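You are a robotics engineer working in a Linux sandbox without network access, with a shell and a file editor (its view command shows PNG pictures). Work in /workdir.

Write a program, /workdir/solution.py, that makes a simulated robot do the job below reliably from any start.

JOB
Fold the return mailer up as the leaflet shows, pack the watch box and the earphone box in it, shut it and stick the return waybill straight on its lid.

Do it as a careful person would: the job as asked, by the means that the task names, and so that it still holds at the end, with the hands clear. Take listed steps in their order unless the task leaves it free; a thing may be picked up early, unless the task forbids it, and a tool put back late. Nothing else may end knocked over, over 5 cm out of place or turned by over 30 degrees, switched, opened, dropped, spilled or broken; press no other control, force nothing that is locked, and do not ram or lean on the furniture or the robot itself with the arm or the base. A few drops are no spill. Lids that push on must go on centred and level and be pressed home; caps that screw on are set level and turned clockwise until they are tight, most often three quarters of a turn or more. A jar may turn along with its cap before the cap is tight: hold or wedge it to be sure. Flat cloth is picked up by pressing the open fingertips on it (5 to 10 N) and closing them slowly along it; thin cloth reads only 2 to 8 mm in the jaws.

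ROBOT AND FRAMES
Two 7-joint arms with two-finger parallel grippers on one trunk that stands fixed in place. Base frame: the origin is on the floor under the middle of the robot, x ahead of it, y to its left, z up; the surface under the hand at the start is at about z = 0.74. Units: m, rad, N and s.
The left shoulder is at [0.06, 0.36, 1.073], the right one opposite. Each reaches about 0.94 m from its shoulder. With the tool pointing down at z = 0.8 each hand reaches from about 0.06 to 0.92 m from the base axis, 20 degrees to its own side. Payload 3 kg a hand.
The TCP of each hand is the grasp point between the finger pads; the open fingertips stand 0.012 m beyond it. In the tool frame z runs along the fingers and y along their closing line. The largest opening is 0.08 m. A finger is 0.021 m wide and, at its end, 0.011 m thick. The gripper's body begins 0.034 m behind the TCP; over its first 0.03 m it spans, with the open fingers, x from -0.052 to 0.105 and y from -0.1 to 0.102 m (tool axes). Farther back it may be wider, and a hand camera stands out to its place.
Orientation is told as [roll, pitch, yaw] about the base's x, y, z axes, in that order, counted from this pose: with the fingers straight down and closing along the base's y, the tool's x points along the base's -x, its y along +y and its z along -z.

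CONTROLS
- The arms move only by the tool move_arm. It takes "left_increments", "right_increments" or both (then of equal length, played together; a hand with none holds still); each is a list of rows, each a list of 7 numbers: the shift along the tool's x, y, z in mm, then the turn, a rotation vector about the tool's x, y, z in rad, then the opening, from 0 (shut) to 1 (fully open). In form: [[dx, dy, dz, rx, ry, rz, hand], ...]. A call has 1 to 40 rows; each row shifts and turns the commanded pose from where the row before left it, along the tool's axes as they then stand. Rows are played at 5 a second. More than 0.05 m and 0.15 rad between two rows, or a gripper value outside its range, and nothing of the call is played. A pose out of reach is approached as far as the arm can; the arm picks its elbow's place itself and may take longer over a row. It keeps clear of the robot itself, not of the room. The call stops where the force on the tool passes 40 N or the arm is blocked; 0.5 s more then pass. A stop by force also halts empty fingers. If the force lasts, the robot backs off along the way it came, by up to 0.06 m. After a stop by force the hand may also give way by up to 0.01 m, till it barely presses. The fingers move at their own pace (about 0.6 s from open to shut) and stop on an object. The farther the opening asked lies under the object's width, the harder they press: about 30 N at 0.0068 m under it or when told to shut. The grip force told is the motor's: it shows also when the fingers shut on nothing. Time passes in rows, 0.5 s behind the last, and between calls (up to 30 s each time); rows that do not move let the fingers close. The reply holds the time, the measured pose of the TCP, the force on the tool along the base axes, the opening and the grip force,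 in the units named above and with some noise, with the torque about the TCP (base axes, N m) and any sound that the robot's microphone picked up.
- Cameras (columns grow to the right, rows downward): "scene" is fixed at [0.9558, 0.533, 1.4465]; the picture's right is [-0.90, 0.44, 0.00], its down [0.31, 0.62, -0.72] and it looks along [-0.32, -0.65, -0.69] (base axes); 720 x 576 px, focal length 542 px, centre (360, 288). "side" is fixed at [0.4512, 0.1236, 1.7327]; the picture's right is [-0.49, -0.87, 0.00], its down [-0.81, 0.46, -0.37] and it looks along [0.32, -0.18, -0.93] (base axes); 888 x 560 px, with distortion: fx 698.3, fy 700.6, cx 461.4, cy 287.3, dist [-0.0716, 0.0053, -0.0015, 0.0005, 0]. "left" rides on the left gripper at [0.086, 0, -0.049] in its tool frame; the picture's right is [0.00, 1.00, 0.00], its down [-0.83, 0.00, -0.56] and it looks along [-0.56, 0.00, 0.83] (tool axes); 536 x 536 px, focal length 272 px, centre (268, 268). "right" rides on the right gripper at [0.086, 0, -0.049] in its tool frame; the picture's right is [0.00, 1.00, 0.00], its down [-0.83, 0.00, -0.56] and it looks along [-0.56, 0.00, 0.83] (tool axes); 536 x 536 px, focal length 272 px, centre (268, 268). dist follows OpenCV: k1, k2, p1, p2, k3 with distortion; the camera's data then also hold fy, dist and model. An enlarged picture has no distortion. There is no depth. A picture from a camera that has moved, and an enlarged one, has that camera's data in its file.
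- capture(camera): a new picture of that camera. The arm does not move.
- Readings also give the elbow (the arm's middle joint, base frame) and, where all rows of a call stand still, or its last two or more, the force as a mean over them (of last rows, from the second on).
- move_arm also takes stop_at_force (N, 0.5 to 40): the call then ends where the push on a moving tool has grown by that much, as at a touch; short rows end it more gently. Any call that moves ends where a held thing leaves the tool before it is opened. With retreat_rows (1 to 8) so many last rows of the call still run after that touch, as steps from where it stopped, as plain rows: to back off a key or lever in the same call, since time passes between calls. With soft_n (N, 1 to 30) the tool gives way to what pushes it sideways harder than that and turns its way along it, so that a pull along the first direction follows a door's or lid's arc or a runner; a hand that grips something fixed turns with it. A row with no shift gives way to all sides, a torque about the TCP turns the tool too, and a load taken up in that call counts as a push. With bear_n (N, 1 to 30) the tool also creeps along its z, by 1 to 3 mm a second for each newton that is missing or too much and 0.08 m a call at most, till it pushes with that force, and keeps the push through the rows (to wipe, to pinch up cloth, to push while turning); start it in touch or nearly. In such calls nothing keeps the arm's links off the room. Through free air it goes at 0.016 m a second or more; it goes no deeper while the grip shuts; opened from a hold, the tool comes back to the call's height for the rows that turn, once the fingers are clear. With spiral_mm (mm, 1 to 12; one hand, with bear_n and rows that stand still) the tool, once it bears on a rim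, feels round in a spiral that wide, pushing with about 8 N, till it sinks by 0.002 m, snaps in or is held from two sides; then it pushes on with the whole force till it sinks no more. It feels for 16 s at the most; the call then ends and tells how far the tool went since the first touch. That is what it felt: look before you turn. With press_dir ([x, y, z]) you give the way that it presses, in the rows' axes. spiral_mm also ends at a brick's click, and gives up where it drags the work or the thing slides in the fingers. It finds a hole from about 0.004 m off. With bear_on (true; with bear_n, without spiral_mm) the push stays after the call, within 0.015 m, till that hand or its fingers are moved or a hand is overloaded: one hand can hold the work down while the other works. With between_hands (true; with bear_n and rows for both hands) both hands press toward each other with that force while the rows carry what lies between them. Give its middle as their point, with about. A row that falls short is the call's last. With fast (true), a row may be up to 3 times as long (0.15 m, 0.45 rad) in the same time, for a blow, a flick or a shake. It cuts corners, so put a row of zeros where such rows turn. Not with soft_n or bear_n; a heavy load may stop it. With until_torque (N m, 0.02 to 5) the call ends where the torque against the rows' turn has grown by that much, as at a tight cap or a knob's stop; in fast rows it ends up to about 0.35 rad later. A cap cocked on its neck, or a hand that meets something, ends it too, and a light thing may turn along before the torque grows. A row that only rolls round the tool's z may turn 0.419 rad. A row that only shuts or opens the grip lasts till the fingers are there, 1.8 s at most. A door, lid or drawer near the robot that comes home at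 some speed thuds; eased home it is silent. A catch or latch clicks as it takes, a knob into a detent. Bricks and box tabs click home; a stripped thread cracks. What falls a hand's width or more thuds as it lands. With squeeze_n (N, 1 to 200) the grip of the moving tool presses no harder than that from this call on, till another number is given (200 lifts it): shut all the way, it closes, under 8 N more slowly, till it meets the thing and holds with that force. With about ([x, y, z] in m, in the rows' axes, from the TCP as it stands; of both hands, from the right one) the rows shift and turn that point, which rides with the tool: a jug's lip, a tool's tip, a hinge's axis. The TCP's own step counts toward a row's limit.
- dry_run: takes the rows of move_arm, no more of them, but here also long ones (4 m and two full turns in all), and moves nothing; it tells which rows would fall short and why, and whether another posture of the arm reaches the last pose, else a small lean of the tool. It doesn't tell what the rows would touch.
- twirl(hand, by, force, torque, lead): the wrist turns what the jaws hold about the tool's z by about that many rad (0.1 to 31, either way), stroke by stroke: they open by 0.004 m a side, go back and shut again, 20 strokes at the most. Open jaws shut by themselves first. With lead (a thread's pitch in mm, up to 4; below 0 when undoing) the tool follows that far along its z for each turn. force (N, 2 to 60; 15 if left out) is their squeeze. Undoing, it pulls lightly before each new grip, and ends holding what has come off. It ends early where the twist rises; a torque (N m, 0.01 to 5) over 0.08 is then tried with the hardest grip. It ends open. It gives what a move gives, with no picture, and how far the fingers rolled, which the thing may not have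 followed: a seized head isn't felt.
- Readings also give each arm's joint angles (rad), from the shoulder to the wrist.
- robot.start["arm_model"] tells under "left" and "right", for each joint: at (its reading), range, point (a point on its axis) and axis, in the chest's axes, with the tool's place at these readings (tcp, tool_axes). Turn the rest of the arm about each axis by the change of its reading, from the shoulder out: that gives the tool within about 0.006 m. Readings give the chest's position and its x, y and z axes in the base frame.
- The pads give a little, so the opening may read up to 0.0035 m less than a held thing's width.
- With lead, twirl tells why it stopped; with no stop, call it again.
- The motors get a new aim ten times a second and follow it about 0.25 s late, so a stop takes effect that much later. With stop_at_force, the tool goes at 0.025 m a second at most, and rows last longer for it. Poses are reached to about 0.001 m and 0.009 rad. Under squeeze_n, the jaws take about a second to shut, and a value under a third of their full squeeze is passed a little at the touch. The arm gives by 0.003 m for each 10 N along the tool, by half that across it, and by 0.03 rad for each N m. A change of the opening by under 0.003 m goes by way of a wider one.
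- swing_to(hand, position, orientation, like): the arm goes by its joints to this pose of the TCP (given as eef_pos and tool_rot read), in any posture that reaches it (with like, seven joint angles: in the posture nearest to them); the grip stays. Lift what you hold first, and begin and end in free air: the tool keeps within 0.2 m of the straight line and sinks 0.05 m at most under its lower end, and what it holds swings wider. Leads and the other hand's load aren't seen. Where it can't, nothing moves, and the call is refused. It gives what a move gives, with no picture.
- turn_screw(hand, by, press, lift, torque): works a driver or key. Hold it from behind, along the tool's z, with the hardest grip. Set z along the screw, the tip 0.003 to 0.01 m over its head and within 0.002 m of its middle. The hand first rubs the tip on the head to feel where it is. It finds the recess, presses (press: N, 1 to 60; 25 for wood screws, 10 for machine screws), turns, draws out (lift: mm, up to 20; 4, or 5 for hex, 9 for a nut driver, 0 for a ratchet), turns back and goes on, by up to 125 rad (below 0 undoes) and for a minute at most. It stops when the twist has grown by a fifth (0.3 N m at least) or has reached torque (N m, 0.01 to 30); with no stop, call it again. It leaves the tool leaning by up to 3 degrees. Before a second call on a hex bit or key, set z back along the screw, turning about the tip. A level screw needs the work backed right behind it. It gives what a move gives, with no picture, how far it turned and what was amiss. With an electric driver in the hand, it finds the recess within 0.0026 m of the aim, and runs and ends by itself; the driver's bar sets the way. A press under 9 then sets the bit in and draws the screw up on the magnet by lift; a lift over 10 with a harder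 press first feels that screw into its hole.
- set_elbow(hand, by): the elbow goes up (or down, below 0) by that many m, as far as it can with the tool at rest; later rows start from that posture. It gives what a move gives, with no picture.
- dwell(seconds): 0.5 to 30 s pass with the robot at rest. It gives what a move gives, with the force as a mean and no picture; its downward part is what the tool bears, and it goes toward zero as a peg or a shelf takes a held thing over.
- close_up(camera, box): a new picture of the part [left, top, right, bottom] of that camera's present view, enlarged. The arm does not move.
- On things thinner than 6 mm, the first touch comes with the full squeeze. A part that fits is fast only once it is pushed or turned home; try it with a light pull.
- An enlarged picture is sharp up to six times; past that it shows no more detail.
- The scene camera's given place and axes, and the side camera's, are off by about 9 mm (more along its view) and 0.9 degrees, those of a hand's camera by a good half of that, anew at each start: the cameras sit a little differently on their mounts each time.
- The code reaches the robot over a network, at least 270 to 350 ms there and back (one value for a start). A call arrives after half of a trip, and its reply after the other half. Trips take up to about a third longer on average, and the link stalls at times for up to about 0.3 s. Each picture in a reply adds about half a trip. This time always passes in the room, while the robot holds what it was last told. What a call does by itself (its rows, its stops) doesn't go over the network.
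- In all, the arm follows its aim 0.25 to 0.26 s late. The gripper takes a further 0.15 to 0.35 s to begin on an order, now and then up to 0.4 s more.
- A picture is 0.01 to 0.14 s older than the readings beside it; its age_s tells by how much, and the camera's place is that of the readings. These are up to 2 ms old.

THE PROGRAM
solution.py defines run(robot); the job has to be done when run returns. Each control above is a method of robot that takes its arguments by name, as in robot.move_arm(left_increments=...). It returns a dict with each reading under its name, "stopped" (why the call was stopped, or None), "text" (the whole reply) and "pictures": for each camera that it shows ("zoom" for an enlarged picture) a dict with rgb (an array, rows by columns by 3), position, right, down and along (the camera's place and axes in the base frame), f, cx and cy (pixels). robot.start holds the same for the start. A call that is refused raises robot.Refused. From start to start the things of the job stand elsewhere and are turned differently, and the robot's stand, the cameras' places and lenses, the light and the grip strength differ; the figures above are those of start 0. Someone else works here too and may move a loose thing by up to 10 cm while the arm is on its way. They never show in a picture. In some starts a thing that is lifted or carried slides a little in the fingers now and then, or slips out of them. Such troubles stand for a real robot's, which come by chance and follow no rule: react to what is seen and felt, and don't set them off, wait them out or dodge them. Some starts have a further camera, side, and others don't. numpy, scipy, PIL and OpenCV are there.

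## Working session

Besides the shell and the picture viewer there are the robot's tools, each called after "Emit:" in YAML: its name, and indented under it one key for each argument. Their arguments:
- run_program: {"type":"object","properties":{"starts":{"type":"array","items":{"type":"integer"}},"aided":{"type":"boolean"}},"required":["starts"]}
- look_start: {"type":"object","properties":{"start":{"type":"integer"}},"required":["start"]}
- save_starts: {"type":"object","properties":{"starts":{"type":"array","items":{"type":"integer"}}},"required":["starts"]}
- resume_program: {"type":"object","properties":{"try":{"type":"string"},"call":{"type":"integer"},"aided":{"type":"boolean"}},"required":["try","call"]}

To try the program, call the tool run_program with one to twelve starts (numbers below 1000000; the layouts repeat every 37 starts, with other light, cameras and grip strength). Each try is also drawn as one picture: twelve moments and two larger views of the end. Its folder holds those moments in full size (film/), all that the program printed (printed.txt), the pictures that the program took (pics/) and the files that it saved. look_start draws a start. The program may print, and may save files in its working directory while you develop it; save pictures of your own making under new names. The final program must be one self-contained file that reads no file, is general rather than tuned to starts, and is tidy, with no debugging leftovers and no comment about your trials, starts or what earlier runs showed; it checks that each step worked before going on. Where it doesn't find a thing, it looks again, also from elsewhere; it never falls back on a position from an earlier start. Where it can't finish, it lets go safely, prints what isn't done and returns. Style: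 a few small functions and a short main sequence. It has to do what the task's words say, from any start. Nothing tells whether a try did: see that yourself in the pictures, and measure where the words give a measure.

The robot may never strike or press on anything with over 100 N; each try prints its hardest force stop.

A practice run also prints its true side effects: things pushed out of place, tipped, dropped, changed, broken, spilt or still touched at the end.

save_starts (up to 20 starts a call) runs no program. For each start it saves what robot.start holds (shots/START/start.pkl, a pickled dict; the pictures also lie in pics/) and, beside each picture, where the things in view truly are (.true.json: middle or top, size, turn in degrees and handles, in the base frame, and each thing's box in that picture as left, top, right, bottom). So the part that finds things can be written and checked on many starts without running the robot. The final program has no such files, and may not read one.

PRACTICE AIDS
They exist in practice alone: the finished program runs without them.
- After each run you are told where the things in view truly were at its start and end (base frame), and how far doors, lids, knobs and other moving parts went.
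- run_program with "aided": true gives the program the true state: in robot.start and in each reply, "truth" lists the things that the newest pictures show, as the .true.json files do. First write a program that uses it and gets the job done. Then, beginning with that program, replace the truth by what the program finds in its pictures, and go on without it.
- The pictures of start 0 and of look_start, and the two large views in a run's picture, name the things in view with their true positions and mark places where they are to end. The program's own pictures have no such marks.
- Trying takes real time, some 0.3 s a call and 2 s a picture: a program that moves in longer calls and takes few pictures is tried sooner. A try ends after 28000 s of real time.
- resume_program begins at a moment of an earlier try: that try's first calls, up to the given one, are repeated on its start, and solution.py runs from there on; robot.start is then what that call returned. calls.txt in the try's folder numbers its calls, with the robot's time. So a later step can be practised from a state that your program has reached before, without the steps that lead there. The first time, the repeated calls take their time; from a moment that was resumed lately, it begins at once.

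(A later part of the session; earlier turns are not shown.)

Emit:
run_program:
  starts: [2,11,20,35,0,1,3,6,12,21,31,34]
  aided: true

```text
start 2: the program ran to its end; ended at 1488 s after 651 calls; force stops 1, the hardest at 40 N; side effects: none; picture: runs/070_start2/film.png
truly, at the start (base frame, m): return mailer middle [0.473, 0.023, 0.741], turned -97.0 degrees; watch box middle [0.385, 0.329, 0.749], turned 9.0 degrees; return mailer inside top [0.477, 0.023, 0.743], turned -97.0 degrees; earphone box middle [0.608, 0.309, 0.749], turned -155.0 degrees; return waybill middle [0.398, -0.351, 0.815], turned -68.0 degrees; return mailer left inner wall middle [0.497, 0.226, 0.741], turned to 0.0 degrees (shut 90.0, open 0.0); return mailer left wall top middle [0.493, 0.192, 0.741], turned to 0.0 degrees (shut 90.0, open 0.0); return mailer left outer wall middle [0.489, 0.157, 0.741], turned to 0.0 degrees (shut 90.0, open 0.0); return mailer left back ear middle [0.579, 0.139, 0.741], turned to 0.0 degrees (shut 90.0, open 0.0); return mailer right lid wing middle [0.643, -0.114, 0.741], turned to 0.0 degrees (shut 90.0, open 0.0); return mailer left front ear middle [0.397, 0.16, 0.741], turned to -0.0 degrees (shut 90.0, open 0.0); return mailer right back ear middle [0.549, -0.114, 0.741], turned to 0.0 degrees (shut 90.0, open 0.0); return mailer lid middle [0.656, 0.001, 0.741], turned to -0.0 degrees (shut 90.0, open 0.0); return mailer back wall middle [0.565, 0.012, 0.741], turned to -0.0 degrees (shut 90.0, open 0.0); return mailer left lid wing middle [0.671, 0.116, 0.741], turned to 0.0 degrees (shut 90.0, open 0.0); return mailer tuck flap middle [0.743, -0.009, 0.741], turned to -0.0 degrees (shut 90.0, open 0.0)
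truly, at the end (base frame, m): return mailer middle [0.504, -0.037, 0.741], turned -90.0 degrees; return waybill middle [0.505, -0.038, 0.804], turned -90.0 degrees; label feeder middle [0.427, -0.339, 0.777], turned -68.0 degrees; barrel plug middle [0.534, -0.46, 0.746], turned -90.0 degrees; return mailer right wall top middle [0.504, -0.137, 0.805], turned to 87.3 degrees (shut 90.0, open 0.0); return mailer left wall top middle [0.503, 0.063, 0.805], turned to 85.1 degrees (shut 90.0, open 0.0); barrel plug middle [0.534, -0.507, 0.746], turned -90.0 degrees; lock lead middle [0.419, -0.484, 0.743]; return mailer right outer wall middle [0.504, -0.141, 0.773], turned to 89.6 degrees (shut 90.0, open 0.0); return mailer left outer wall middle [0.503, 0.066, 0.773], turned to 89.6 degrees (shut 90.0, open 0.0); return mailer right lid wing middle [0.505, -0.129, 0.779], turned to 89.6 degrees (shut 90.0, open 0.0); return mailer right inner wall middle [0.504, -0.134, 0.774], turned to 92.0 degrees (shut 90.0, open 0.0); return mailer left inner wall middle [0.503, 0.059, 0.774], turned to 94.2 degrees (shut 90.0, open 0.0); return mailer right front ear middle [0.467, -0.137, 0.774], turned to 89.5 degrees (shut 90.0, open 0.0); return mailer left lid wing middle [0.504, 0.05, 0.779], turned to 102.7 degrees (shut 90.0, open 0.0); barrel plug middle [0.534, -0.556, 0.746], turned -90.0 degrees
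truly, parts that move: return mailer left inner wall turns from 90 (shut) to 0 (open) degrees: 0 at the start, 0 to 110 on the way, 94.2 at the end; return mailer left wall top turns from 90 (shut) to 0 (open) degrees: 0 at the start, -0.4 to 97.2 on the way, 85.1 at the end; return mailer left outer wall turns from 90 (shut) to 0 (open) degrees: 0 at the start, -2 to 90.2 on the way, 89.6 at the end; return mailer left back ear turns from 90 (shut) to 0 (open) degrees: 0 at the start, -20.8 to 150.7 on the way, 89.5 at the end; return mailer right lid wing turns from 90 (shut) to 0 (open) degrees: 0 at the start, 0 to 172 on the way, 89.6 at the end; return mailer left front ear turns from 90 (shut) to 0 (open) degrees: -0 at the start, -1.3 to 89.8 on the way, 89.5 at the end; return mailer right back ear turns from 90 (shut) to 0 (open) degrees: 0 at the start, -20.8 to 159.6 on the way, 89.6 at the end; return mailer lid turns from 90 (shut) to 0 (open) degrees: -0 at the start, -1.9 to 91.4 on the way, 91.4 at the end
TROUBLE 203s #98 the arms cannot make this move ['raise_back_wall:957', 'carry:845', 'hold:834', 'approach:726', 'go:359', 'leap:340', 'move:250']
TROUBLE 233s #111 the arms cannot make this move ['raise_back_wall:957', 'carry:845', 'hold:834', 'approach:726', 'go:359', 'leap:340', 'move:250']
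TROUBLE 678s #291 stopped in row 17 (left hand): the force on the tool passed its limit at 40 N (the readings are from after the stop); the commanded 
TROUBLE 1027s #434 the earphone box is not in the jaws ['pack:1171']

start 11: the program ran to its end; ended at 1347 s after 582 calls; force stops 0; side effects: none; picture: runs/070_start11/film.png
truly, at the start (base frame, m): return mailer middle [0.449, -0.095, 0.741], turned -87.0 degrees; watch box middle [0.397, 0.199, 0.749], turned -148.0 degrees; return mailer inside top [0.453, -0.095, 0.743], turned -87.0 degrees; earphone box middle [0.679, 0.141, 0.749], turned -178.0 degrees; return waybill middle [0.482, -0.415, 0.815], turned -69.0 degrees; label feeder middle [0.512, -0.404, 0.777], turned -69.0 degrees; return mailer right inner wall middle [0.459, -0.299, 0.741], turned to 0.0 degrees (shut 90.0, open 0.0); return mailer left inner wall middle [0.439, 0.108, 0.741], turned to 0.0 degrees (shut 90.0, open 0.0); return mailer right wall top middle [0.457, -0.265, 0.741], turned to 0.0 degrees (shut 90.0, open 0.0); return mailer left wall top middle [0.441, 0.074, 0.741], turned to 0.0 degrees (shut 90.0, open 0.0); return mailer left back ear middle [0.535, 0.036, 0.741], turned to 0.0 degrees (shut 90.0, open 0.0); return mailer left outer wall middle [0.443, 0.039, 0.741], turned to 0.0 degrees (shut 90.0, open 0.0); return mailer right back ear middle [0.547, -0.218, 0.741], turned to 0.0 degrees (shut 90.0, open 0.0); return mailer right outer wall middle [0.455, -0.23, 0.741], turned to 0.0 degrees (shut 90.0, open 0.0); return mailer left lid wing middle [0.629, 0.029, 0.741], turned to 0.0 degrees (shut 90.0, open 0.0); barrel plug middle [0.534, -0.56, 0.746], turned -90.0 degrees
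truly, at the end (base frame, m): return mailer middle [0.507, -0.115, 0.741], turned -88.0 degrees; return waybill middle [0.587, -0.259, 0.74], turned 79.0 degrees; label feeder middle [0.512, -0.404, 0.777], turned -69.0 degrees; return mailer left wall top middle [0.504, -0.015, 0.805], turned to 81.2 degrees (shut 90.0, open 0.0); return mailer right wall top middle [0.51, -0.215, 0.805], turned to 80.8 degrees (shut 90.0, open 0.0); return mailer left outer wall middle [0.504, -0.011, 0.773], turned to 89.6 degrees (shut 90.0, open 0.0); return mailer right outer wall middle [0.51, -0.218, 0.773], turned to 89.6 degrees (shut 90.0, open 0.0); return mailer left inner wall middle [0.504, -0.019, 0.775], turned to 98.1 degrees (shut 90.0, open 0.0); return mailer right inner wall middle [0.51, -0.211, 0.775], turned to 98.5 degrees (shut 90.0, open 0.0); return mailer right lid wing middle [0.51, -0.207, 0.779], turned to 90.4 degrees (shut 90.0, open 0.0); return mailer right front ear middle [0.474, -0.216, 0.773], turned to 89.5 degrees (shut 90.0, open 0.0); lock lead middle [0.419, -0.584, 0.743]; return mailer left front ear middle [0.468, -0.016, 0.773], turned to 89.5 degrees (shut 90.0, open 0.0); barrel plug middle [0.534, -0.703, 0.746], turned -90.0 degrees; return mailer lid middle [0.507, -0.115, 0.802], turned to 91.2 degrees (shut 90.0, open 0.0); lock lead middle [0.419, -0.68, 0.743]
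truly, parts that move: return mailer right inner wall turns from 90 (shut) to 0 (open) degrees: 0 at the start, 0 to 103.7 on the way, 98.5 at the end; return mailer left inner wall turns from 90 (shut) to 0 (open) degrees: 0 at the start, 0 to 106.8 on the way, 98.1 at the end; return mailer right wall top turns from 90 (shut) to 0 (open) degrees: 0 at the start, 0 to 80.8 on the way, 80.8 at the end; return mailer left wall top turns from 90 (shut) to 0 (open) degrees: 0 at the start, -0.4 to 89.5 on the way, 81.2 at the end; return mailer left back ear turns from 90 (shut) to 0 (open) degrees: 0 at the start, -22.5 to 151.5 on the way, 89.5 at the end; return mailer left outer wall turns from 90 (shut) to 0 (open) degrees: 0 at the start, -1.8 to 90.4 on the way, 89.6 at the end; return mailer right back ear turns from 90 (shut) to 0 (open) degrees: 0 at the start, -22.5 to 156.4 on the way, 89.6 at the end; return mailer right outer wall turns from 90 (shut) to 0 (open) degrees: 0 at the start, 0 to 90.4 on the way, 89.6 at the end
TROUBLE 864s #354 stopped in row 18 (left hand): the held thing left the tool; the commanded pose is now the measured one ['pack:1174', 'bring:735', '
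Not done: pressing the waybill on

start 20: the program ran to its end; ended at 1593 s after 682 calls; force stops 2, the hardest at 48 N; side effects: none; picture: runs/070_start20/film.png
truly, at the start (base frame, m): return mailer middle [0.484, 0.057, 0.741], turned -98.0 degrees; watch box middle [0.465, 0.345, 0.749], turned 0.0 degrees; return mailer inside top [0.488, 0.056, 0.743], turned -98.0 degrees; earphone box middle [0.648, 0.263, 0.749], turned -157.0 degrees; return waybill middle [0.408, -0.291, 0.815], turned -75.0 degrees; label feeder middle [0.439, -0.283, 0.777], turned -75.0 degrees; return mailer right inner wall middle [0.457, -0.145, 0.741], turned to 0.0 degrees (shut 90.0, open 0.0); return mailer right wall top middle [0.462, -0.111, 0.741], turned to 0.0 degrees (shut 90.0, open 0.0); return mailer left inner wall middle [0.511, 0.259, 0.741], turned to 0.0 degrees (shut 90.0, open 0.0); return mailer right back ear middle [0.558, -0.081, 0.741], turned to 0.0 degrees (shut 90.0, open 0.0); return mailer right outer wall middle [0.466, -0.077, 0.741], turned to 0.0 degrees (shut 90.0, open 0.0); return mailer left wall top middle [0.506, 0.225, 0.741], turned to 0.0 degrees (shut 90.0, open 0.0); return mailer right lid wing middle [0.653, -0.082, 0.741], turned to 0.0 degrees (shut 90.0, open 0.0); return mailer left outer wall middle [0.502, 0.191, 0.741], turned to 0.0 degrees (shut 90.0, open 0.0); return mailer right front ear middle [0.376, -0.057, 0.741], turned to -0.0 degrees (shut 90.0, open 0.0); return mailer left back ear middle [0.592, 0.171, 0.741], turned to 0.0 degrees (shut 90.0, open 0.0)
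truly, at the end (base frame, m): return mailer middle [0.508, 0.001, 0.741], turned -89.0 degrees; return waybill middle [0.509, 0.001, 0.804], turned -88.0 degrees; label feeder middle [0.444, -0.299, 0.777], turned -87.0 degrees; barrel plug middle [0.584, -0.41, 0.746], turned -90.0 degrees; barrel plug middle [0.584, -0.457, 0.746], turned -90.0 degrees; lock lead middle [0.468, -0.434, 0.743]; return mailer left wall top middle [0.506, 0.101, 0.805], turned to 78.9 degrees (shut 90.0, open 0.0); return mailer right wall top middle [0.511, -0.099, 0.805], turned to 80.5 degrees (shut 90.0, open 0.0); return mailer left outer wall middle [0.506, 0.105, 0.773], turned to 89.7 degrees (shut 90.0, open 0.0); barrel plug middle [0.584, -0.506, 0.746], turned -90.0 degrees; return mailer right outer wall middle [0.511, -0.102, 0.773], turned to 89.6 degrees (shut 90.0, open 0.0); return mailer left inner wall middle [0.506, 0.098, 0.775], turned to 100.4 degrees (shut 90.0, open 0.0); return mailer right inner wall middle [0.511, -0.095, 0.775], turned to 98.7 degrees (shut 90.0, open 0.0); return mailer left front ear middle [0.468, 0.1, 0.774], turned to 89.5 degrees (shut 90.0, open 0.0); lock lead middle [0.468, -0.53, 0.743]; barrel plug middle [0.584, -0.553, 0.746], turned -90.0 degrees
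truly, parts that move: return mailer right inner wall turns from 90 (shut) to 0 (open) degrees: 0 at the start, 0 to 109.7 on the way, 98.7 at the end; return mailer right wall top turns from 90 (shut) to 0 (open) degrees: 0 at the start, 0 to 97.7 on the way, 80.5 at the end; return mailer left inner wall turns from 90 (shut) to 0 (open) degrees: 0 at the start, -0.1 to 116.6 on the way, 100.4 at the end; return mailer right back ear turns from 90 (shut) to 0 (open) degrees: 0 at the start, -20.9 to 160.8 on the way, 89.5 at the end; return mailer right outer wall turns from 90 (shut) to 0 (open) degrees: 0 at the start, -0.1 to 90.4 on the way, 89.6 at the end; return mailer left wall top turns from 90 (shut) to 0 (open) degrees: 0 at the start, -0.4 to 93 on the way, 78.9 at the end; return mailer right lid wing turns from 90 (shut) to 0 (open) degrees: 0 at the start, -1.5 to 172 on the way, 89.1 at the end; return mailer left outer wall turns from 90 (shut) to 0 (open) degrees: 0 at the start, -1.5 to 90.4 on the way, 89.7 at the end
TROUBLE 627s #271 stopped in row 15 (left hand): the force on the tool passed its limit at 48 N (the readings are from after the stop); the commanded 
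TROUBLE 1317s #544 the mailer has been moved ['fold_wing:1217', 'hold:834', 'approach:728']
TROUBLE 1477s #614 stopped in row 9 (right hand): the force on the tool passed its limit at 40 N (the readings are from after the stop); the commanded

start 35: the program ran to its end; ended at 312 s after 122 calls; force stops 0; side effects: none; picture: runs/070_start35/film.png
truly, at the start (base frame, m): return mailer middle [0.608, -0.071, 0.741], turned -123.0 degrees; watch box middle [0.52, 0.157, 0.749], turned 90.0 degrees; return mailer inside top [0.611, -0.073, 0.743], turned -123.0 degrees; earphone box middle [0.75, 0.181, 0.749], turned 14.0 degrees; return waybill middle [0.726, -0.466, 0.815], turned -113.0 degrees; return mailer left inner wall middle [0.718, 0.101, 0.741], turned to 0.0 degrees (shut 90.0, open 0.0); return mailer right inner wall middle [0.498, -0.243, 0.741], turned to 0.0 degrees (shut 90.0, open 0.0); return mailer right wall top middle [0.516, -0.214, 0.741], turned to 0.0 degrees (shut 90.0, open 0.0); return mailer left front ear middle [0.599, 0.086, 0.741], turned to -0.0 degrees (shut 90.0, open 0.0); return mailer right outer wall middle [0.535, -0.185, 0.741], turned to 0.0 degrees (shut 90.0, open 0.0); return mailer left wall top middle [0.699, 0.072, 0.741], turned to 0.0 degrees (shut 90.0, open 0.0); return mailer right front ear middle [0.462, -0.129, 0.741], turned to -0.0 degrees (shut 90.0, open 0.0); return mailer right back ear middle [0.616, -0.228, 0.741], turned to 0.0 degrees (shut 90.0, open 0.0); return mailer left outer wall middle [0.68, 0.043, 0.741], turned to 0.0 degrees (shut 90.0, open 0.0); return mailer right lid wing middle [0.702, -0.268, 0.741], turned to 0.0 degrees (shut 90.0, open 0.0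); return mailer front wall middle [0.529, -0.021, 0.741], turned to 0.0 degrees (shut 90.0, open 0.0)
truly, at the end (base frame, m): return mailer middle [0.517, -0.099, 0.742], turned -93.0 degrees; watch box middle [0.482, 0.204, 0.749], turned 68.0 degrees; return mailer inside top [0.521, -0.099, 0.743], turned -93.0 degrees; earphone box middle [0.75, 0.181, 0.749], turned 14.0 degrees; return waybill middle [0.726, -0.466, 0.815], turned -113.0 degrees; return mailer right front ear middle [0.437, -0.223, 0.769], turned to -1.0 degrees (shut 90.0, open 0.0); return mailer front wall middle [0.443, -0.096, 0.77], turned to 65.3 degrees (shut 90.0, open 0.0); return mailer right outer wall middle [0.511, -0.234, 0.742], turned to 0.1 degrees (shut 90.0, open 0.0); return mailer right wall top middle [0.509, -0.269, 0.742], turned to 0.0 degrees (shut 90.0, open 0.0); return mailer right inner wall middle [0.508, -0.303, 0.742], turned to 0.1 degrees (shut 90.0, open 0.0); return mailer right lid wing middle [0.579, -0.218, 0.865], turned to 0.9 degrees (shut 90.0, open 0.0); return mailer right back ear middle [0.58, -0.229, 0.771], turned to -10.6 degrees (shut 90.0, open 0.0); return mailer lid middle [0.585, -0.102, 0.864], turned to 1.5 degrees (shut 90.0, open 0.0); return mailer back wall middle [0.58, -0.102, 0.773], turned to 86.3 degrees (shut 90.0, open 0.0); return mailer left front ear middle [0.449, 0.032, 0.769], turned to 0.0 degrees (shut 90.0, open 0.0); return mailer tuck flap middle [0.588, -0.102, 0.952], turned to 0.7 degrees (shut 90.0, open 0.0)
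truly, parts that move: return mailer left inner wall turns from 90 (shut) to 0 (open) degrees: 0 at the start, 0 to 0.4 on the way, 0.3 at the end; return mailer right inner wall turns from 90 (shut) to 0 (open) degrees: 0 at the start, 0 to 0.1 on the way, 0.1 at the end; return mailer right wall top turns from 90 (shut) to 0 (open) degrees: 0 at the start, 0 to 0 on the way, 0 at the end; return mailer left front ear turns from 90 (shut) to 0 (open) degrees: -0 at the start, -0 to -0 on the way, 0 at the end; return mailer right outer wall turns from 90 (shut) to 0 (open) degrees: 0 at the start, 0 to 0.7 on the way, 0.1 at the end; return mailer left wall top turns from 90 (shut) to 0 (open) degrees: 0 at the start, -0.3 to 0.1 on the way, -0.1 at the end; return mailer right front ear turns from 90 (shut) to 0 (open) degrees: -0 at the start, -1.1 to -0 on the way, -1 at the end; return mailer right back ear turns from 90 (shut) to 0 (open) degrees: 0 at the start, -24.7 to 0.8 on the way, -10.6 at the end
TROUBLE 312s #122 the arms cannot make this move ['fold_ears:1006', 'hold:834', 'approach:726', 'go:359', 'leap:337', 'move:250']
TROUBLE 312s #122 the arms cannot make this move ['fold_ears:1004', 'work_way:969', 'find_way:791', 'find:717', 'park:707', 'go:357', 'leap:337', 'mov
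TROUBLE 312s #122 the arms cannot make this move ['fold_ears:1004', 'work_way:969', 'find_way:791', 'find:717', 'park:707', 'go:357', 'leap:337', 'mov
TROUBLE 312s #122 the arms cannot make this move ['fold_ears:1004', 'work_way:969', 'find_way:791', 'find:717', 'park:707', 'go:357', 'leap:337', 'mov
Not done: folding the left ears, raising the left wall, locking the left wall, folding the right ears, raising the right wall, locking the right wall,

start 0: the program ran to its end; ended at 1388 s after 559 calls; force stops 0; side effects: none; picture: runs/070_start0/film.png
truly, at the start (base frame, m): return mailer middle [0.68, -0.09, 0.741], turned 127.0 degrees; watch box middle [0.6, 0.166, 0.749], turned 156.0 degrees; return mailer inside top [0.677, -0.092, 0.743], turned 127.0 degrees; earphone box middle [0.859, 0.243, 0.749], turned -158.0 degrees; return waybill middle [0.744, -0.408, 0.815], turned -79.0 degrees; return mailer left lid wing middle [0.599, -0.293, 0.741], turned to 0.0 degrees (shut 90.0, open 0.0); return mailer right inner wall middle [0.558, 0.075, 0.741], turned to 0.0 degrees (shut 90.0, open 0.0); return mailer tuck flap middle [0.461, -0.252, 0.741], turned to -0.0 degrees (shut 90.0, open 0.0); return mailer lid middle [0.532, -0.199, 0.741], turned to -0.0 degrees (shut 90.0, open 0.0); return mailer right wall top middle [0.579, 0.047, 0.741], turned to 0.0 degrees (shut 90.0, open 0.0); return mailer left back ear middle [0.682, -0.246, 0.741], turned to 0.0 degrees (shut 90.0, open 0.0); return mailer back wall middle [0.605, -0.145, 0.741], turned to -0.0 degrees (shut 90.0, open 0.0); return mailer right outer wall middle [0.599, 0.019, 0.741], turned to 0.0 degrees (shut 90.0, open 0.0); label feeder middle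 [0.776, -0.402, 0.777], turned -79.0 degrees; return mailer right front ear middle [0.678, 0.067, 0.741], turned to -0.0 degrees (shut 90.0, open 0.0); return mailer right back ear middle [0.53, -0.042, 0.741], turned to 0.0 degrees (shut 90.0, open 0.0)
truly, at the end (base frame, m): return mailer middle [0.525, -0.126, 0.741], turned -89.0 degrees; return waybill middle [0.524, -0.126, 0.804], turned -90.0 degrees; lock lead middle [0.618, -0.534, 0.743]; return mailer left wall top middle [0.524, -0.026, 0.805], turned to 79.4 degrees (shut 90.0, open 0.0); return mailer right wall top middle [0.526, -0.226, 0.805], turned to 84.5 degrees (shut 90.0, open 0.0); return mailer left outer wall middle [0.524, -0.022, 0.773], turned to 89.6 degrees (shut 90.0, open 0.0); barrel plug middle [0.734, -0.51, 0.746], turned -90.0 degrees; return mailer right outer wall middle [0.526, -0.229, 0.773], turned to 89.6 degrees (shut 90.0, open 0.0); label feeder middle [0.776, -0.402, 0.777], turned -79.0 degrees; return mailer left inner wall middle [0.524, -0.029, 0.775], turned to 99.8 degrees (shut 90.0, open 0.0); return mailer right inner wall middle [0.526, -0.222, 0.774], turned to 94.8 degrees (shut 90.0, open 0.0); return mailer left lid wing middle [0.524, -0.038, 0.779], turned to 101.2 degrees (shut 90.0, open 0.0); lock lead middle [0.618, -0.63, 0.743]; return mailer right front ear middle [0.489, -0.226, 0.774], turned to 89.5 degrees (shut 90.0, open 0.0); return mailer left front ear middle [0.486, -0.026, 0.774], turned to 89.5 degrees (shut 90.0, open 0.0); barrel plug middle [0.734, -0.557, 0.746], turned -90.0 degrees
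truly, parts that move: return mailer left lid wing turns from 90 (shut) to 0 (open) degrees: 0 at the start, 0 to 172 on the way, 101.2 at the end; return mailer right inner wall turns from 90 (shut) to 0 (open) degrees: 0 at the start, 0 to 110.1 on the way, 94.8 at the end; return mailer tuck flap turns from 90 (shut) to 0 (open) degrees: -0 at the start, -0 to 109.3 on the way, 87.9 at the end; return mailer lid turns from 90 (shut) to 0 (open) degrees: -0 at the start, -3.3 to 91.5 on the way, 91.5 at the end; return mailer right wall top turns from 90 (shut) to 0 (open) degrees: 0 at the start, -0.1 to 92.2 on the way, 84.5 at the end; return mailer left back ear turns from 90 (shut) to 0 (open) degrees: 0 at the start, -14.9 to 150.9 on the way, 89.5 at the end; return mailer back wall turns from 90 (shut) to 0 (open) degrees: -0 at the start, -0.1 to 143.1 on the way, 90.7 at the end; return mailer right outer wall turns from 90 (shut) to 0 (open) degrees: 0 at the start, -1.4 to 90.4 on the way, 89.6 at the end
TROUBLE 624s #237 stopped in row 2 (left hand): the held thing left the tool; the commanded pose is now the measured one ['roll_side_wall:1088', 'seat

start 1: the program ran to its end; ended at 1196 s after 479 calls; force stops 0; side effects: none; picture: runs/070_start1/film.png
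truly, at the start (base frame, m): return mailer middle [0.477, 0.107, 0.741], turned -94.0 degrees; watch box middle [0.553, 0.363, 0.749], turned 151.0 degrees; return mailer inside top [0.481, 0.107, 0.743], turned -94.0 degrees; earphone box middle [0.801, 0.32, 0.749], turned -166.0 degrees; return waybill middle [0.514, -0.309, 0.815], turned -57.0 degrees; label feeder middle [0.541, -0.292, 0.777], turned -57.0 degrees; return mailer left wall top middle [0.488, 0.277, 0.741], turned to 0.0 degrees (shut 90.0, open 0.0); return mailer left inner wall middle [0.49, 0.311, 0.741], turned to 0.0 degrees (shut 90.0, open 0.0); return mailer left outer wall middle [0.485, 0.242, 0.741], turned to 0.0 degrees (shut 90.0, open 0.0); return mailer left front ear middle [0.393, 0.241, 0.741], turned to -0.0 degrees (shut 90.0, open 0.0); return mailer right inner wall middle [0.464, -0.096, 0.742], turned to 0.0 degrees (shut 90.0, open 0.0); return mailer right back ear middle [0.56, -0.026, 0.741], turned to 0.0 degrees (shut 90.0, open 0.0); return mailer left back ear middle [0.576, 0.229, 0.741], turned to 0.0 degrees (shut 90.0, open 0.0); return mailer right wall top middle [0.466, -0.062, 0.742], turned to 0.0 degrees (shut 90.0, open 0.0); return mailer right lid wing middle [0.654, -0.02, 0.742], turned to 0.0 degrees (shut 90.0, open 0.0); return mailer right outer wall middle [0.468, -0.027, 0.742], turned to 0.0 degrees (shut 90.0, open 0.0)
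truly, at the end (base frame, m): return mailer middle [0.446, 0.0, 0.741], turned -84.0 degrees; return waybill middle [0.448, -0.004, 0.804], turned -84.0 degrees; label feeder middle [0.541, -0.292, 0.777], turned -57.0 degrees; lock lead middle [0.519, -0.434, 0.743]; barrel plug middle [0.634, -0.41, 0.746], turned -90.0 degrees; return mailer right wall top middle [0.455, -0.1, 0.805], turned to 86.6 degrees (shut 90.0, open 0.0); return mailer left wall top middle [0.436, 0.099, 0.805], turned to 86.0 degrees (shut 90.0, open 0.0); barrel plug middle [0.634, -0.457, 0.746], turned -90.0 degrees; return mailer right outer wall middle [0.456, -0.104, 0.773], turned to 89.6 degrees (shut 90.0, open 0.0); return mailer right inner wall middle [0.455, -0.096, 0.774], turned to 92.7 degrees (shut 90.0, open 0.0); return mailer left outer wall middle [0.436, 0.103, 0.773], turned to 89.6 degrees (shut 90.0, open 0.0); return mailer left inner wall middle [0.436, 0.095, 0.774], turned to 93.3 degrees (shut 90.0, open 0.0); lock lead middle [0.519, -0.53, 0.743]; barrel plug middle [0.634, -0.506, 0.746], turned -90.0 degrees; barrel plug middle [0.634, -0.553, 0.746], turned -90.0 degrees; return mailer lid middle [0.448, 0.0, 0.802], turned to 92.8 degrees (shut 90.0, open 0.0)
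truly, parts that move: return mailer left wall top turns from 90 (shut) to 0 (open) degrees: 0 at the start, -0.3 to 97.9 on the way, 86 at the end; return mailer left inner wall turns from 90 (shut) to 0 (open) degrees: 0 at the start, 0 to 110.4 on the way, 93.3 at the end; return mailer left outer wall turns from 90 (shut) to 0 (open) degrees: 0 at the start, -1.7 to 90.4 on the way, 89.6 at the end; return mailer left front ear turns from 90 (shut) to 0 (open) degrees: -0 at the start, -1 to 90 on the way, 89.5 at the end; return mailer right inner wall turns from 90 (shut) to 0 (open) degrees: 0 at the start, 0 to 109.8 on the way, 92.7 at the end; return mailer right back ear turns from 90 (shut) to 0 (open) degrees: 0 at the start, -18.7 to 156.2 on the way, 89.6 at the end; return mailer left back ear turns from 90 (shut) to 0 (open) degrees: 0 at the start, -18.7 to 150 on the way, 89.5 at the end; return mailer right wall top turns from 90 (shut) to 0 (open) degrees: 0 at the start, 0 to 95.7 on the way, 86.6 at the end

start 3: the program ran to its end; ended at 1209 s after 504 calls; force stops 2, the hardest at 40 N; side effects: none; picture: runs/070_start3/film.png
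truly, at the start (base frame, m): return mailer middle [0.565, 0.059, 0.741], turned -114.0 degrees; watch box middle [0.533, 0.363, 0.749], turned 18.0 degrees; return mailer inside top [0.569, 0.057, 0.743], turned -114.0 degrees; earphone box middle [0.752, 0.315, 0.749], turned 99.0 degrees; return waybill middle [0.629, -0.26, 0.815], turned -113.0 degrees; return mailer right inner wall middle [0.481, -0.127, 0.741], turned to 0.0 degrees (shut 90.0, open 0.0); return mailer right wall top middle [0.495, -0.096, 0.741], turned to 0.0 degrees (shut 90.0, open 0.0); return mailer right outer wall middle [0.509, -0.064, 0.741], turned to 0.0 degrees (shut 90.0, open 0.0); return mailer right back ear middle [0.596, -0.095, 0.741], turned to 0.0 degrees (shut 90.0, open 0.0); label feeder middle [0.658, -0.273, 0.777], turned -113.0 degrees; return mailer right front ear middle [0.429, -0.019, 0.741], turned to -0.0 degrees (shut 90.0, open 0.0); return mailer right lid wing middle [0.686, -0.123, 0.741], turned to 0.0 degrees (shut 90.0, open 0.0); return mailer left front ear middle [0.535, 0.213, 0.741], turned to -0.0 degrees (shut 90.0, open 0.0); return mailer back wall middle [0.65, 0.02, 0.741], turned to -0.0 degrees (shut 90.0, open 0.0); return mailer left inner wall middle [0.65, 0.245, 0.741], turned to 0.0 degrees (shut 90.0, open 0.0); lock lead middle [0.519, -0.434, 0.743]
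truly, at the end (base frame, m): return waybill middle [0.504, 0.025, 0.804], turned -89.0 degrees; label feeder middle [0.658, -0.273, 0.777], turned -113.0 degrees; lock lead middle [0.519, -0.434, 0.743]; barrel plug middle [0.634, -0.41, 0.746], turned -90.0 degrees; return mailer right wall top middle [0.504, -0.075, 0.805], turned to 81.3 degrees (shut 90.0, open 0.0); return mailer left wall top middle [0.501, 0.126, 0.805], turned to 80.7 degrees (shut 90.0, open 0.0); return mailer right outer wall middle [0.504, -0.078, 0.773], turned to 89.6 degrees (shut 90.0, open 0.0); return mailer left outer wall middle [0.501, 0.129, 0.773], turned to 89.6 degrees (shut 90.0, open 0.0); barrel plug middle [0.634, -0.457, 0.746], turned -90.0 degrees; return mailer left inner wall middle [0.501, 0.122, 0.775], turned to 98.5 degrees (shut 90.0, open 0.0); return mailer right inner wall middle [0.504, -0.071, 0.775], turned to 98.0 degrees (shut 90.0, open 0.0); return mailer right lid wing middle [0.504, -0.066, 0.779], turned to 91.4 degrees (shut 90.0, open 0.0); return mailer left front ear middle [0.463, 0.125, 0.774], turned to 89.5 degrees (shut 90.0, open 0.0); barrel plug middle [0.634, -0.506, 0.746], turned -90.0 degrees; lock lead middle [0.519, -0.53, 0.743]; barrel plug middle [0.634, -0.553, 0.746], turned -90.0 degrees
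truly, parts that move: return mailer right inner wall turns from 90 (shut) to 0 (open) degrees: 0 at the start, 0 to 110.5 on the way, 98 at the end; return mailer right wall top turns from 90 (shut) to 0 (open) degrees: 0 at the start, 0 to 95 on the way, 81.3 at the end; return mailer right outer wall turns from 90 (shut) to 0 (open) degrees: 0 at the start, 0 to 90 on the way, 89.6 at the end; return mailer right back ear turns from 90 (shut) to 0 (open) degrees: 0 at the start, -16.8 to 156.8 on the way, 89.5 at the end; return mailer right front ear turns from 90 (shut) to 0 (open) degrees: -0 at the start, -0 to 89.6 on the way, 89.5 at the end; return mailer right lid wing turns from 90 (shut) to 0 (open) degrees: 0 at the start, -1.4 to 172 on the way, 91.4 at the end; return mailer left front ear turns from 90 (shut) to 0 (open) degrees: -0 at the start, -1.4 to 89.7 on the way, 89.5 at the end; return mailer back wall turns from 90 (shut) to 0 (open) degrees: -0 at the start, -0 to 143.5 on the way, 91 at the end
TROUBLE 418s #159 stopped in row 14 (left hand): the force on the tool passed its limit at 40 N (the readings are from after the stop); the commanded 
TROUBLE 476s #187 stopped in row 6 (left hand): the force on the tool passed its limit at 40 N (the readings are from after the stop); the commanded p
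TROUBLE 664s #262 stopped in row 12 (left hand): the held thing left the tool; the commanded pose is now the measured one ['raise_side_wall:1052', 'mo

start 6: the program ran to its end; ended at 853 s after 337 calls; force stops 1, the hardest at 40 N; side effects: none; picture: runs/070_start6/film.png
truly, at the start (base frame, m): return mailer middle [0.508, -0.125, 0.741], turned -117.0 degrees; watch box middle [0.621, 0.16, 0.749], turned -16.0 degrees; return mailer inside top [0.511, -0.126, 0.743], turned -117.0 degrees; earphone box middle [0.773, 0.001, 0.749], turned 39.0 degrees; return waybill middle [0.509, -0.471, 0.815], turned -108.0 degrees; return mailer right outer wall middle [0.447, -0.245, 0.741], turned to 0.0 degrees (shut 90.0, open 0.0); return mailer right wall top middle [0.431, -0.276, 0.741], turned to 0.0 degrees (shut 90.0, open 0.0); return mailer right back ear middle [0.532, -0.28, 0.741], turned to 0.0 degrees (shut 90.0, open 0.0); return mailer right inner wall middle [0.416, -0.307, 0.741], turned to 0.0 degrees (shut 90.0, open 0.0); return mailer right front ear middle [0.369, -0.197, 0.741], turned to -0.0 degrees (shut 90.0, open 0.0); return mailer left front ear middle [0.483, 0.03, 0.741], turned to -0.0 degrees (shut 90.0, open 0.0); return mailer back wall middle [0.591, -0.166, 0.741], turned to -0.0 degrees (shut 90.0, open 0.0); return mailer right lid wing middle [0.622, -0.311, 0.741], turned to 0.0 degrees (shut 90.0, open 0.0); return mailer front wall middle [0.425, -0.083, 0.741], turned to 0.0 degrees (shut 90.0, open 0.0); label feeder middle [0.54, -0.481, 0.777], turned -108.0 degrees; return mailer left outer wall middle [0.568, -0.004, 0.741], turned to 0.0 degrees (shut 90.0, open 0.0)
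truly, at the end (base frame, m): return mailer middle [0.505, -0.14, 0.741], turned -90.0 degrees; watch box middle [0.623, 0.166, 0.749], turned -21.0 degrees; return mailer inside top [0.509, -0.14, 0.743], turned -90.0 degrees; earphone box middle [0.806, 0.012, 0.749], turned 26.0 degrees; return waybill middle [0.509, -0.471, 0.815], turned -108.0 degrees; label feeder middle [0.54, -0.481, 0.777], turned -108.0 degrees; return mailer right lid wing middle [0.576, -0.255, 0.865], turned to -1.3 degrees (shut 90.0, open 0.0); return mailer left lid wing middle [0.576, -0.024, 0.865], turned to -0.1 degrees (shut 90.0, open 0.0); return mailer right wall top middle [0.505, -0.24, 0.805], turned to 80.4 degrees (shut 90.0, open 0.0); return mailer left wall top middle [0.505, -0.04, 0.805], turned to 82.6 degrees (shut 90.0, open 0.0); barrel plug middle [0.634, -0.61, 0.746], turned -90.0 degrees; lock lead middle [0.518, -0.634, 0.743]; return mailer right back ear middle [0.541, -0.24, 0.774], turned to 89.5 degrees (shut 90.0, open 0.0); return mailer right outer wall middle [0.505, -0.243, 0.773], turned to 89.6 degrees (shut 90.0, open 0.0); return mailer left back ear middle [0.541, -0.04, 0.774], turned to 89.5 degrees (shut 90.0, open 0.0); return mailer left outer wall middle [0.505, -0.036, 0.773], turned to 89.6 degrees (shut 90.0, open 0.0)
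truly, parts that move: return mailer right outer wall turns from 90 (shut) to 0 (open) degrees: 0 at the start, 0 to 90.3 on the way, 89.6 at the end; return mailer right wall top turns from 90 (shut) to 0 (open) degrees: 0 at the start, 0 to 97.5 on the way, 80.4 at the end; return mailer right back ear turns from 90 (shut) to 0 (open) degrees: 0 at the start, -15.5 to 157.6 on the way, 89.5 at the end; return mailer right inner wall turns from 90 (shut) to 0 (open) degrees: 0 at the start, 0 to 105.2 on the way, 98.9 at the end; return mailer right front ear turns from 90 (shut) to 0 (open) degrees: -0 at the start, -1.2 to 89.8 on the way, 89.5 at the end; return mailer left front ear turns from 90 (shut) to 0 (open) degrees: -0 at the start, -0 to 89.8 on the way, 89.5 at the end; return mailer back wall turns from 90 (shut) to 0 (open) degrees: -0 at the start, -0 to 143.1 on the way, 85.9 at the end; return mailer right lid wing turns from 90 (shut) to 0 (open) degrees: 0 at the start, -1.5 to 1 on the way, -1.3 at the end
TROUBLE 504s #201 stopped in row 16 (left hand): the force on the tool passed its limit at 40 N (the readings are from after the stop); the commanded 
TROUBLE 820s #318 the arm finds no way ['pack:1166', 'draw_nearer:1155', 'approach:726', 'go:357', 'leap:339']
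TROUBLE 830s #324 the arm finds no way ['pack:1166', 'draw_nearer:1155', 'approach:726', 'go:357', 'leap:339']
TROUBLE 842s #331 the arm finds no way ['pack:1166', 'draw_nearer:1155', 'approach:726', 'go:357', 'leap:339']
TROUBLE 853s #337 the arm finds no way ['pack:1166', 'draw_nearer:1155', 'approach:726', 'go:357', 'leap:339']
Not done: packing the earphone box, packing the watch box, folding the tuck flap, folding the right wing, folding the left wing, shutting the lid, lay

start 12: the program ran to its end; ended at 1379 s after 584 calls; force stops 0; side effects: none; picture: runs/070_start12/film.png
truly, at the start (base frame, m): return mailer middle [0.497, 0.003, 0.741], turned -125.0 degrees; watch box middle [0.404, 0.278, 0.749], turned 76.0 degrees; return mailer inside top [0.501, 0.001, 0.743], turned -125.0 degrees; earphone box middle [0.697, 0.276, 0.749], turned 123.0 degrees; return waybill middle [0.504, -0.332, 0.815], turned -82.0 degrees; label feeder middle [0.536, -0.328, 0.777], turned -82.0 degrees; return mailer right lid wing middle [0.584, -0.197, 0.741], turned to 0.0 degrees (shut 90.0, open 0.0); return mailer right back ear middle [0.5, -0.154, 0.741], turned to 0.0 degrees (shut 90.0, open 0.0); return mailer right wall top middle [0.401, -0.136, 0.741], turned to 0.0 degrees (shut 90.0, open 0.0); return mailer right inner wall middle [0.381, -0.164, 0.741], turned to 0.0 degrees (shut 90.0, open 0.0); return mailer right outer wall middle [0.42, -0.108, 0.741], turned to 0.0 degrees (shut 90.0, open 0.0); return mailer lid middle [0.649, -0.102, 0.741], turned to -0.0 degrees (shut 90.0, open 0.0); return mailer back wall middle [0.574, -0.05, 0.741], turned to -0.0 degrees (shut 90.0, open 0.0); return mailer tuck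 flap middle [0.721, -0.152, 0.741], turned to -0.0 degrees (shut 90.0, open 0.0); barrel plug middle [0.584, -0.46, 0.746], turned -90.0 degrees; return mailer left front ear middle [0.494, 0.16, 0.741], turned to -0.0 degrees (shut 90.0, open 0.0)
truly, at the end (base frame, m): return mailer middle [0.5, -0.038, 0.741], turned -89.0 degrees; return waybill middle [0.502, -0.039, 0.804], turned -90.0 degrees; label feeder middle [0.536, -0.328, 0.777], turned -82.0 degrees; return mailer left wall top middle [0.498, 0.062, 0.805], turned to 77.1 degrees (shut 90.0, open 0.0); return mailer right wall top middle [0.502, -0.138, 0.805], turned to 81.2 degrees (shut 90.0, open 0.0); lock lead middle [0.469, -0.484, 0.743]; return mailer left outer wall middle [0.498, 0.066, 0.773], turned to 89.7 degrees (shut 90.0, open 0.0); return mailer right outer wall middle [0.502, -0.141, 0.773], turned to 89.6 degrees (shut 90.0, open 0.0); return mailer left inner wall middle [0.498, 0.059, 0.775], turned to 102.1 degrees (shut 90.0, open 0.0); return mailer right inner wall middle [0.502, -0.134, 0.775], turned to 98.0 degrees (shut 90.0, open 0.0); return mailer left front ear middle [0.461, 0.062, 0.774], turned to 89.5 degrees (shut 90.0, open 0.0); return mailer right front ear middle [0.464, -0.139, 0.774], turned to 89.6 degrees (shut 90.0, open 0.0); barrel plug middle [0.584, -0.556, 0.746], turned -90.0 degrees; lock lead middle [0.469, -0.58, 0.743]; barrel plug middle [0.584, -0.603, 0.746], turned -90.0 degrees; return mailer lid middle [0.5, -0.038, 0.802], turned to 91.1 degrees (shut 90.0, open 0.0)
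truly, parts that move: return mailer right lid wing turns from 90 (shut) to 0 (open) degrees: 0 at the start, -1.4 to 172 on the way, 90.3 at the end; return mailer right back ear turns from 90 (shut) to 0 (open) degrees: 0 at the start, -14.6 to 155.5 on the way, 89.6 at the end; return mailer right wall top turns from 90 (shut) to 0 (open) degrees: 0 at the start, 0 to 92.9 on the way, 81.2 at the end; return mailer right inner wall turns from 90 (shut) to 0 (open) degrees: 0 at the start, 0 to 110.1 on the way, 98 at the end; return mailer right outer wall turns from 90 (shut) to 0 (open) degrees: 0 at the start, 0 to 90 on the way, 89.6 at the end; return mailer lid turns from 90 (shut) to 0 (open) degrees: -0 at the start, -2.1 to 91.1 on the way, 91.1 at the end; return mailer back wall turns from 90 (shut) to 0 (open) degrees: -0 at the start, -0 to 142.9 on the way, 91.1 at the end; return mailer tuck flap turns from 90 (shut) to 0 (open) degrees: -0 at the start, -0.8 to 113 on the way, 88.3 at the end
TROUBLE 466s #185 stopped in row 2 (left hand): the held thing left the tool; the commanded pose is now the measured one ['roll_side_wall:1088', 'seat
TROUBLE 550s #225 stopped in row 20 (left hand): the arm was blocked (arm near the other arm); the commanded pose is now the measured one ['roll_side_

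start 21: the program ran to its end; ended at 1414 s after 588 calls; force stops 0; side effects: none; picture: runs/070_start21/film.png
truly, at the start (base frame, m): return mailer middle [0.557, 0.044, 0.741], turned -90.0 degrees; watch box middle [0.499, 0.354, 0.749], turned 91.0 degrees; return mailer inside top [0.561, 0.044, 0.743], turned -90.0 degrees; earphone box middle [0.827, 0.243, 0.749], turned -148.0 degrees; return waybill middle [0.709, -0.242, 0.815], turned -80.0 degrees; return mailer right inner wall middle [0.555, -0.16, 0.741], turned to 0.0 degrees (shut 90.0, open 0.0); return mailer right wall top middle [0.556, -0.126, 0.741], turned to 0.0 degrees (shut 90.0, open 0.0); label feeder middle [0.741, -0.237, 0.777], turned -80.0 degrees; return mailer right outer wall middle [0.556, -0.091, 0.741], turned to 0.0 degrees (shut 90.0, open 0.0); return mailer right back ear middle [0.648, -0.084, 0.741], turned to 0.0 degrees (shut 90.0, open 0.0); return mailer left inner wall middle [0.559, 0.248, 0.741], turned to 0.0 degrees (shut 90.0, open 0.0); return mailer left wall top middle [0.559, 0.214, 0.741], turned to 0.0 degrees (shut 90.0, open 0.0); return mailer right front ear middle [0.464, -0.083, 0.741], turned to -0.0 degrees (shut 90.0, open 0.0); return mailer left outer wall middle [0.558, 0.179, 0.741], turned to 0.0 degrees (shut 90.0, open 0.0); return mailer right lid wing middle [0.742, -0.073, 0.741], turned to 0.0 degrees (shut 90.0, open 0.0); return mailer left back ear middle [0.65, 0.171, 0.741], turned to 0.0 degrees (shut 90.0, open 0.0)
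truly, at the end (base frame, m): return waybill middle [0.471, 0.02, 0.804], turned -91.0 degrees; lock lead middle [0.568, -0.434, 0.743]; return mailer right wall top middle [0.473, -0.079, 0.805], turned to 82.6 degrees (shut 90.0, open 0.0); return mailer left wall top middle [0.477, 0.121, 0.805], turned to 79.5 degrees (shut 90.0, open 0.0); return mailer right outer wall middle [0.473, -0.083, 0.773], turned to 89.6 degrees (shut 90.0, open 0.0); return mailer left outer wall middle [0.477, 0.124, 0.773], turned to 89.7 degrees (shut 90.0, open 0.0); return mailer right lid wing middle [0.473, -0.071, 0.779], turned to 90.1 degrees (shut 90.0, open 0.0); return mailer right inner wall middle [0.473, -0.075, 0.774], turned to 96.7 degrees (shut 90.0, open 0.0); return mailer left inner wall middle [0.477, 0.117, 0.775], turned to 99.8 degrees (shut 90.0, open 0.0); barrel plug middle [0.684, -0.41, 0.746], turned -90.0 degrees; label feeder middle [0.74, -0.237, 0.777], turned -80.0 degrees; return mailer right front ear middle [0.435, -0.078, 0.774], turned to 89.6 degrees (shut 90.0, open 0.0); return mailer left front ear middle [0.44, 0.122, 0.774], turned to 89.5 degrees (shut 90.0, open 0.0); barrel plug middle [0.684, -0.457, 0.746], turned -90.0 degrees; lock lead middle [0.568, -0.53, 0.743]; barrel plug middle [0.684, -0.506, 0.746], turned -90.0 degrees
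truly, parts that move: return mailer right inner wall turns from 90 (shut) to 0 (open) degrees: 0 at the start, 0 to 109.7 on the way, 96.7 at the end; return mailer right wall top turns from 90 (shut) to 0 (open) degrees: 0 at the start, 0 to 88.9 on the way, 82.6 at the end; return mailer right outer wall turns from 90 (shut) to 0 (open) degrees: 0 at the start, 0 to 90 on the way, 89.6 at the end; return mailer right back ear turns from 90 (shut) to 0 (open) degrees: 0 at the start, -13.9 to 154.1 on the way, 89.6 at the end; return mailer left inner wall turns from 90 (shut) to 0 (open) degrees: 0 at the start, 0 to 110.8 on the way, 99.8 at the end; return mailer left wall top turns from 90 (shut) to 0 (open) degrees: 0 at the start, -0.4 to 90.1 on the way, 79.5 at the end; return mailer right front ear turns from 90 (shut) to 0 (open) degrees: -0 at the start, -0.7 to 89.6 on the way, 89.6 at the end; return mailer left outer wall turns from 90 (shut) to 0 (open) degrees: 0 at the start, -2 to 90.4 on the way, 89.7 at the end

start 31: the program ran to its end; ended at 1121 s after 460 calls; force stops 0; side effects: none; picture: runs/070_start31/film.png
truly, at the start (base frame, m): return mailer middle [0.525, -0.177, 0.741], turned -60.0 degrees; watch box middle [0.497, 0.168, 0.749], turned 172.0 degrees; return mailer inside top [0.528, -0.175, 0.743], turned -60.0 degrees; earphone box middle [0.758, 0.137, 0.749], turned 50.0 degrees; return waybill middle [0.539, -0.493, 0.815], turned -99.0 degrees; return mailer right front ear middle [0.509, -0.333, 0.741], turned to -0.0 degrees (shut 90.0, open 0.0); label feeder middle [0.57, -0.499, 0.777], turned -99.0 degrees; return mailer left lid wing middle [0.628, 0.015, 0.741], turned to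 0.0 degrees (shut 90.0, open 0.0); return mailer front wall middle [0.444, -0.223, 0.741], turned to 0.0 degrees (shut 90.0, open 0.0); return mailer right outer wall middle [0.592, -0.294, 0.741], turned to 0.0 degrees (shut 90.0, open 0.0); return mailer right wall top middle [0.609, -0.325, 0.741], turned to 0.0 degrees (shut 90.0, open 0.0); return mailer right inner wall middle [0.626, -0.354, 0.741], turned to 0.0 degrees (shut 90.0, open 0.0); return mailer left back ear middle [0.541, -0.021, 0.741], turned to 0.0 degrees (shut 90.0, open 0.0); return mailer tuck flap middle [0.761, -0.042, 0.741], turned to -0.0 degrees (shut 90.0, open 0.0); return mailer lid middle [0.685, -0.085, 0.741], turned to -0.0 degrees (shut 90.0, open 0.0); return mailer right back ear middle [0.668, -0.242, 0.741], turned to 0.0 degrees (shut 90.0, open 0.0)
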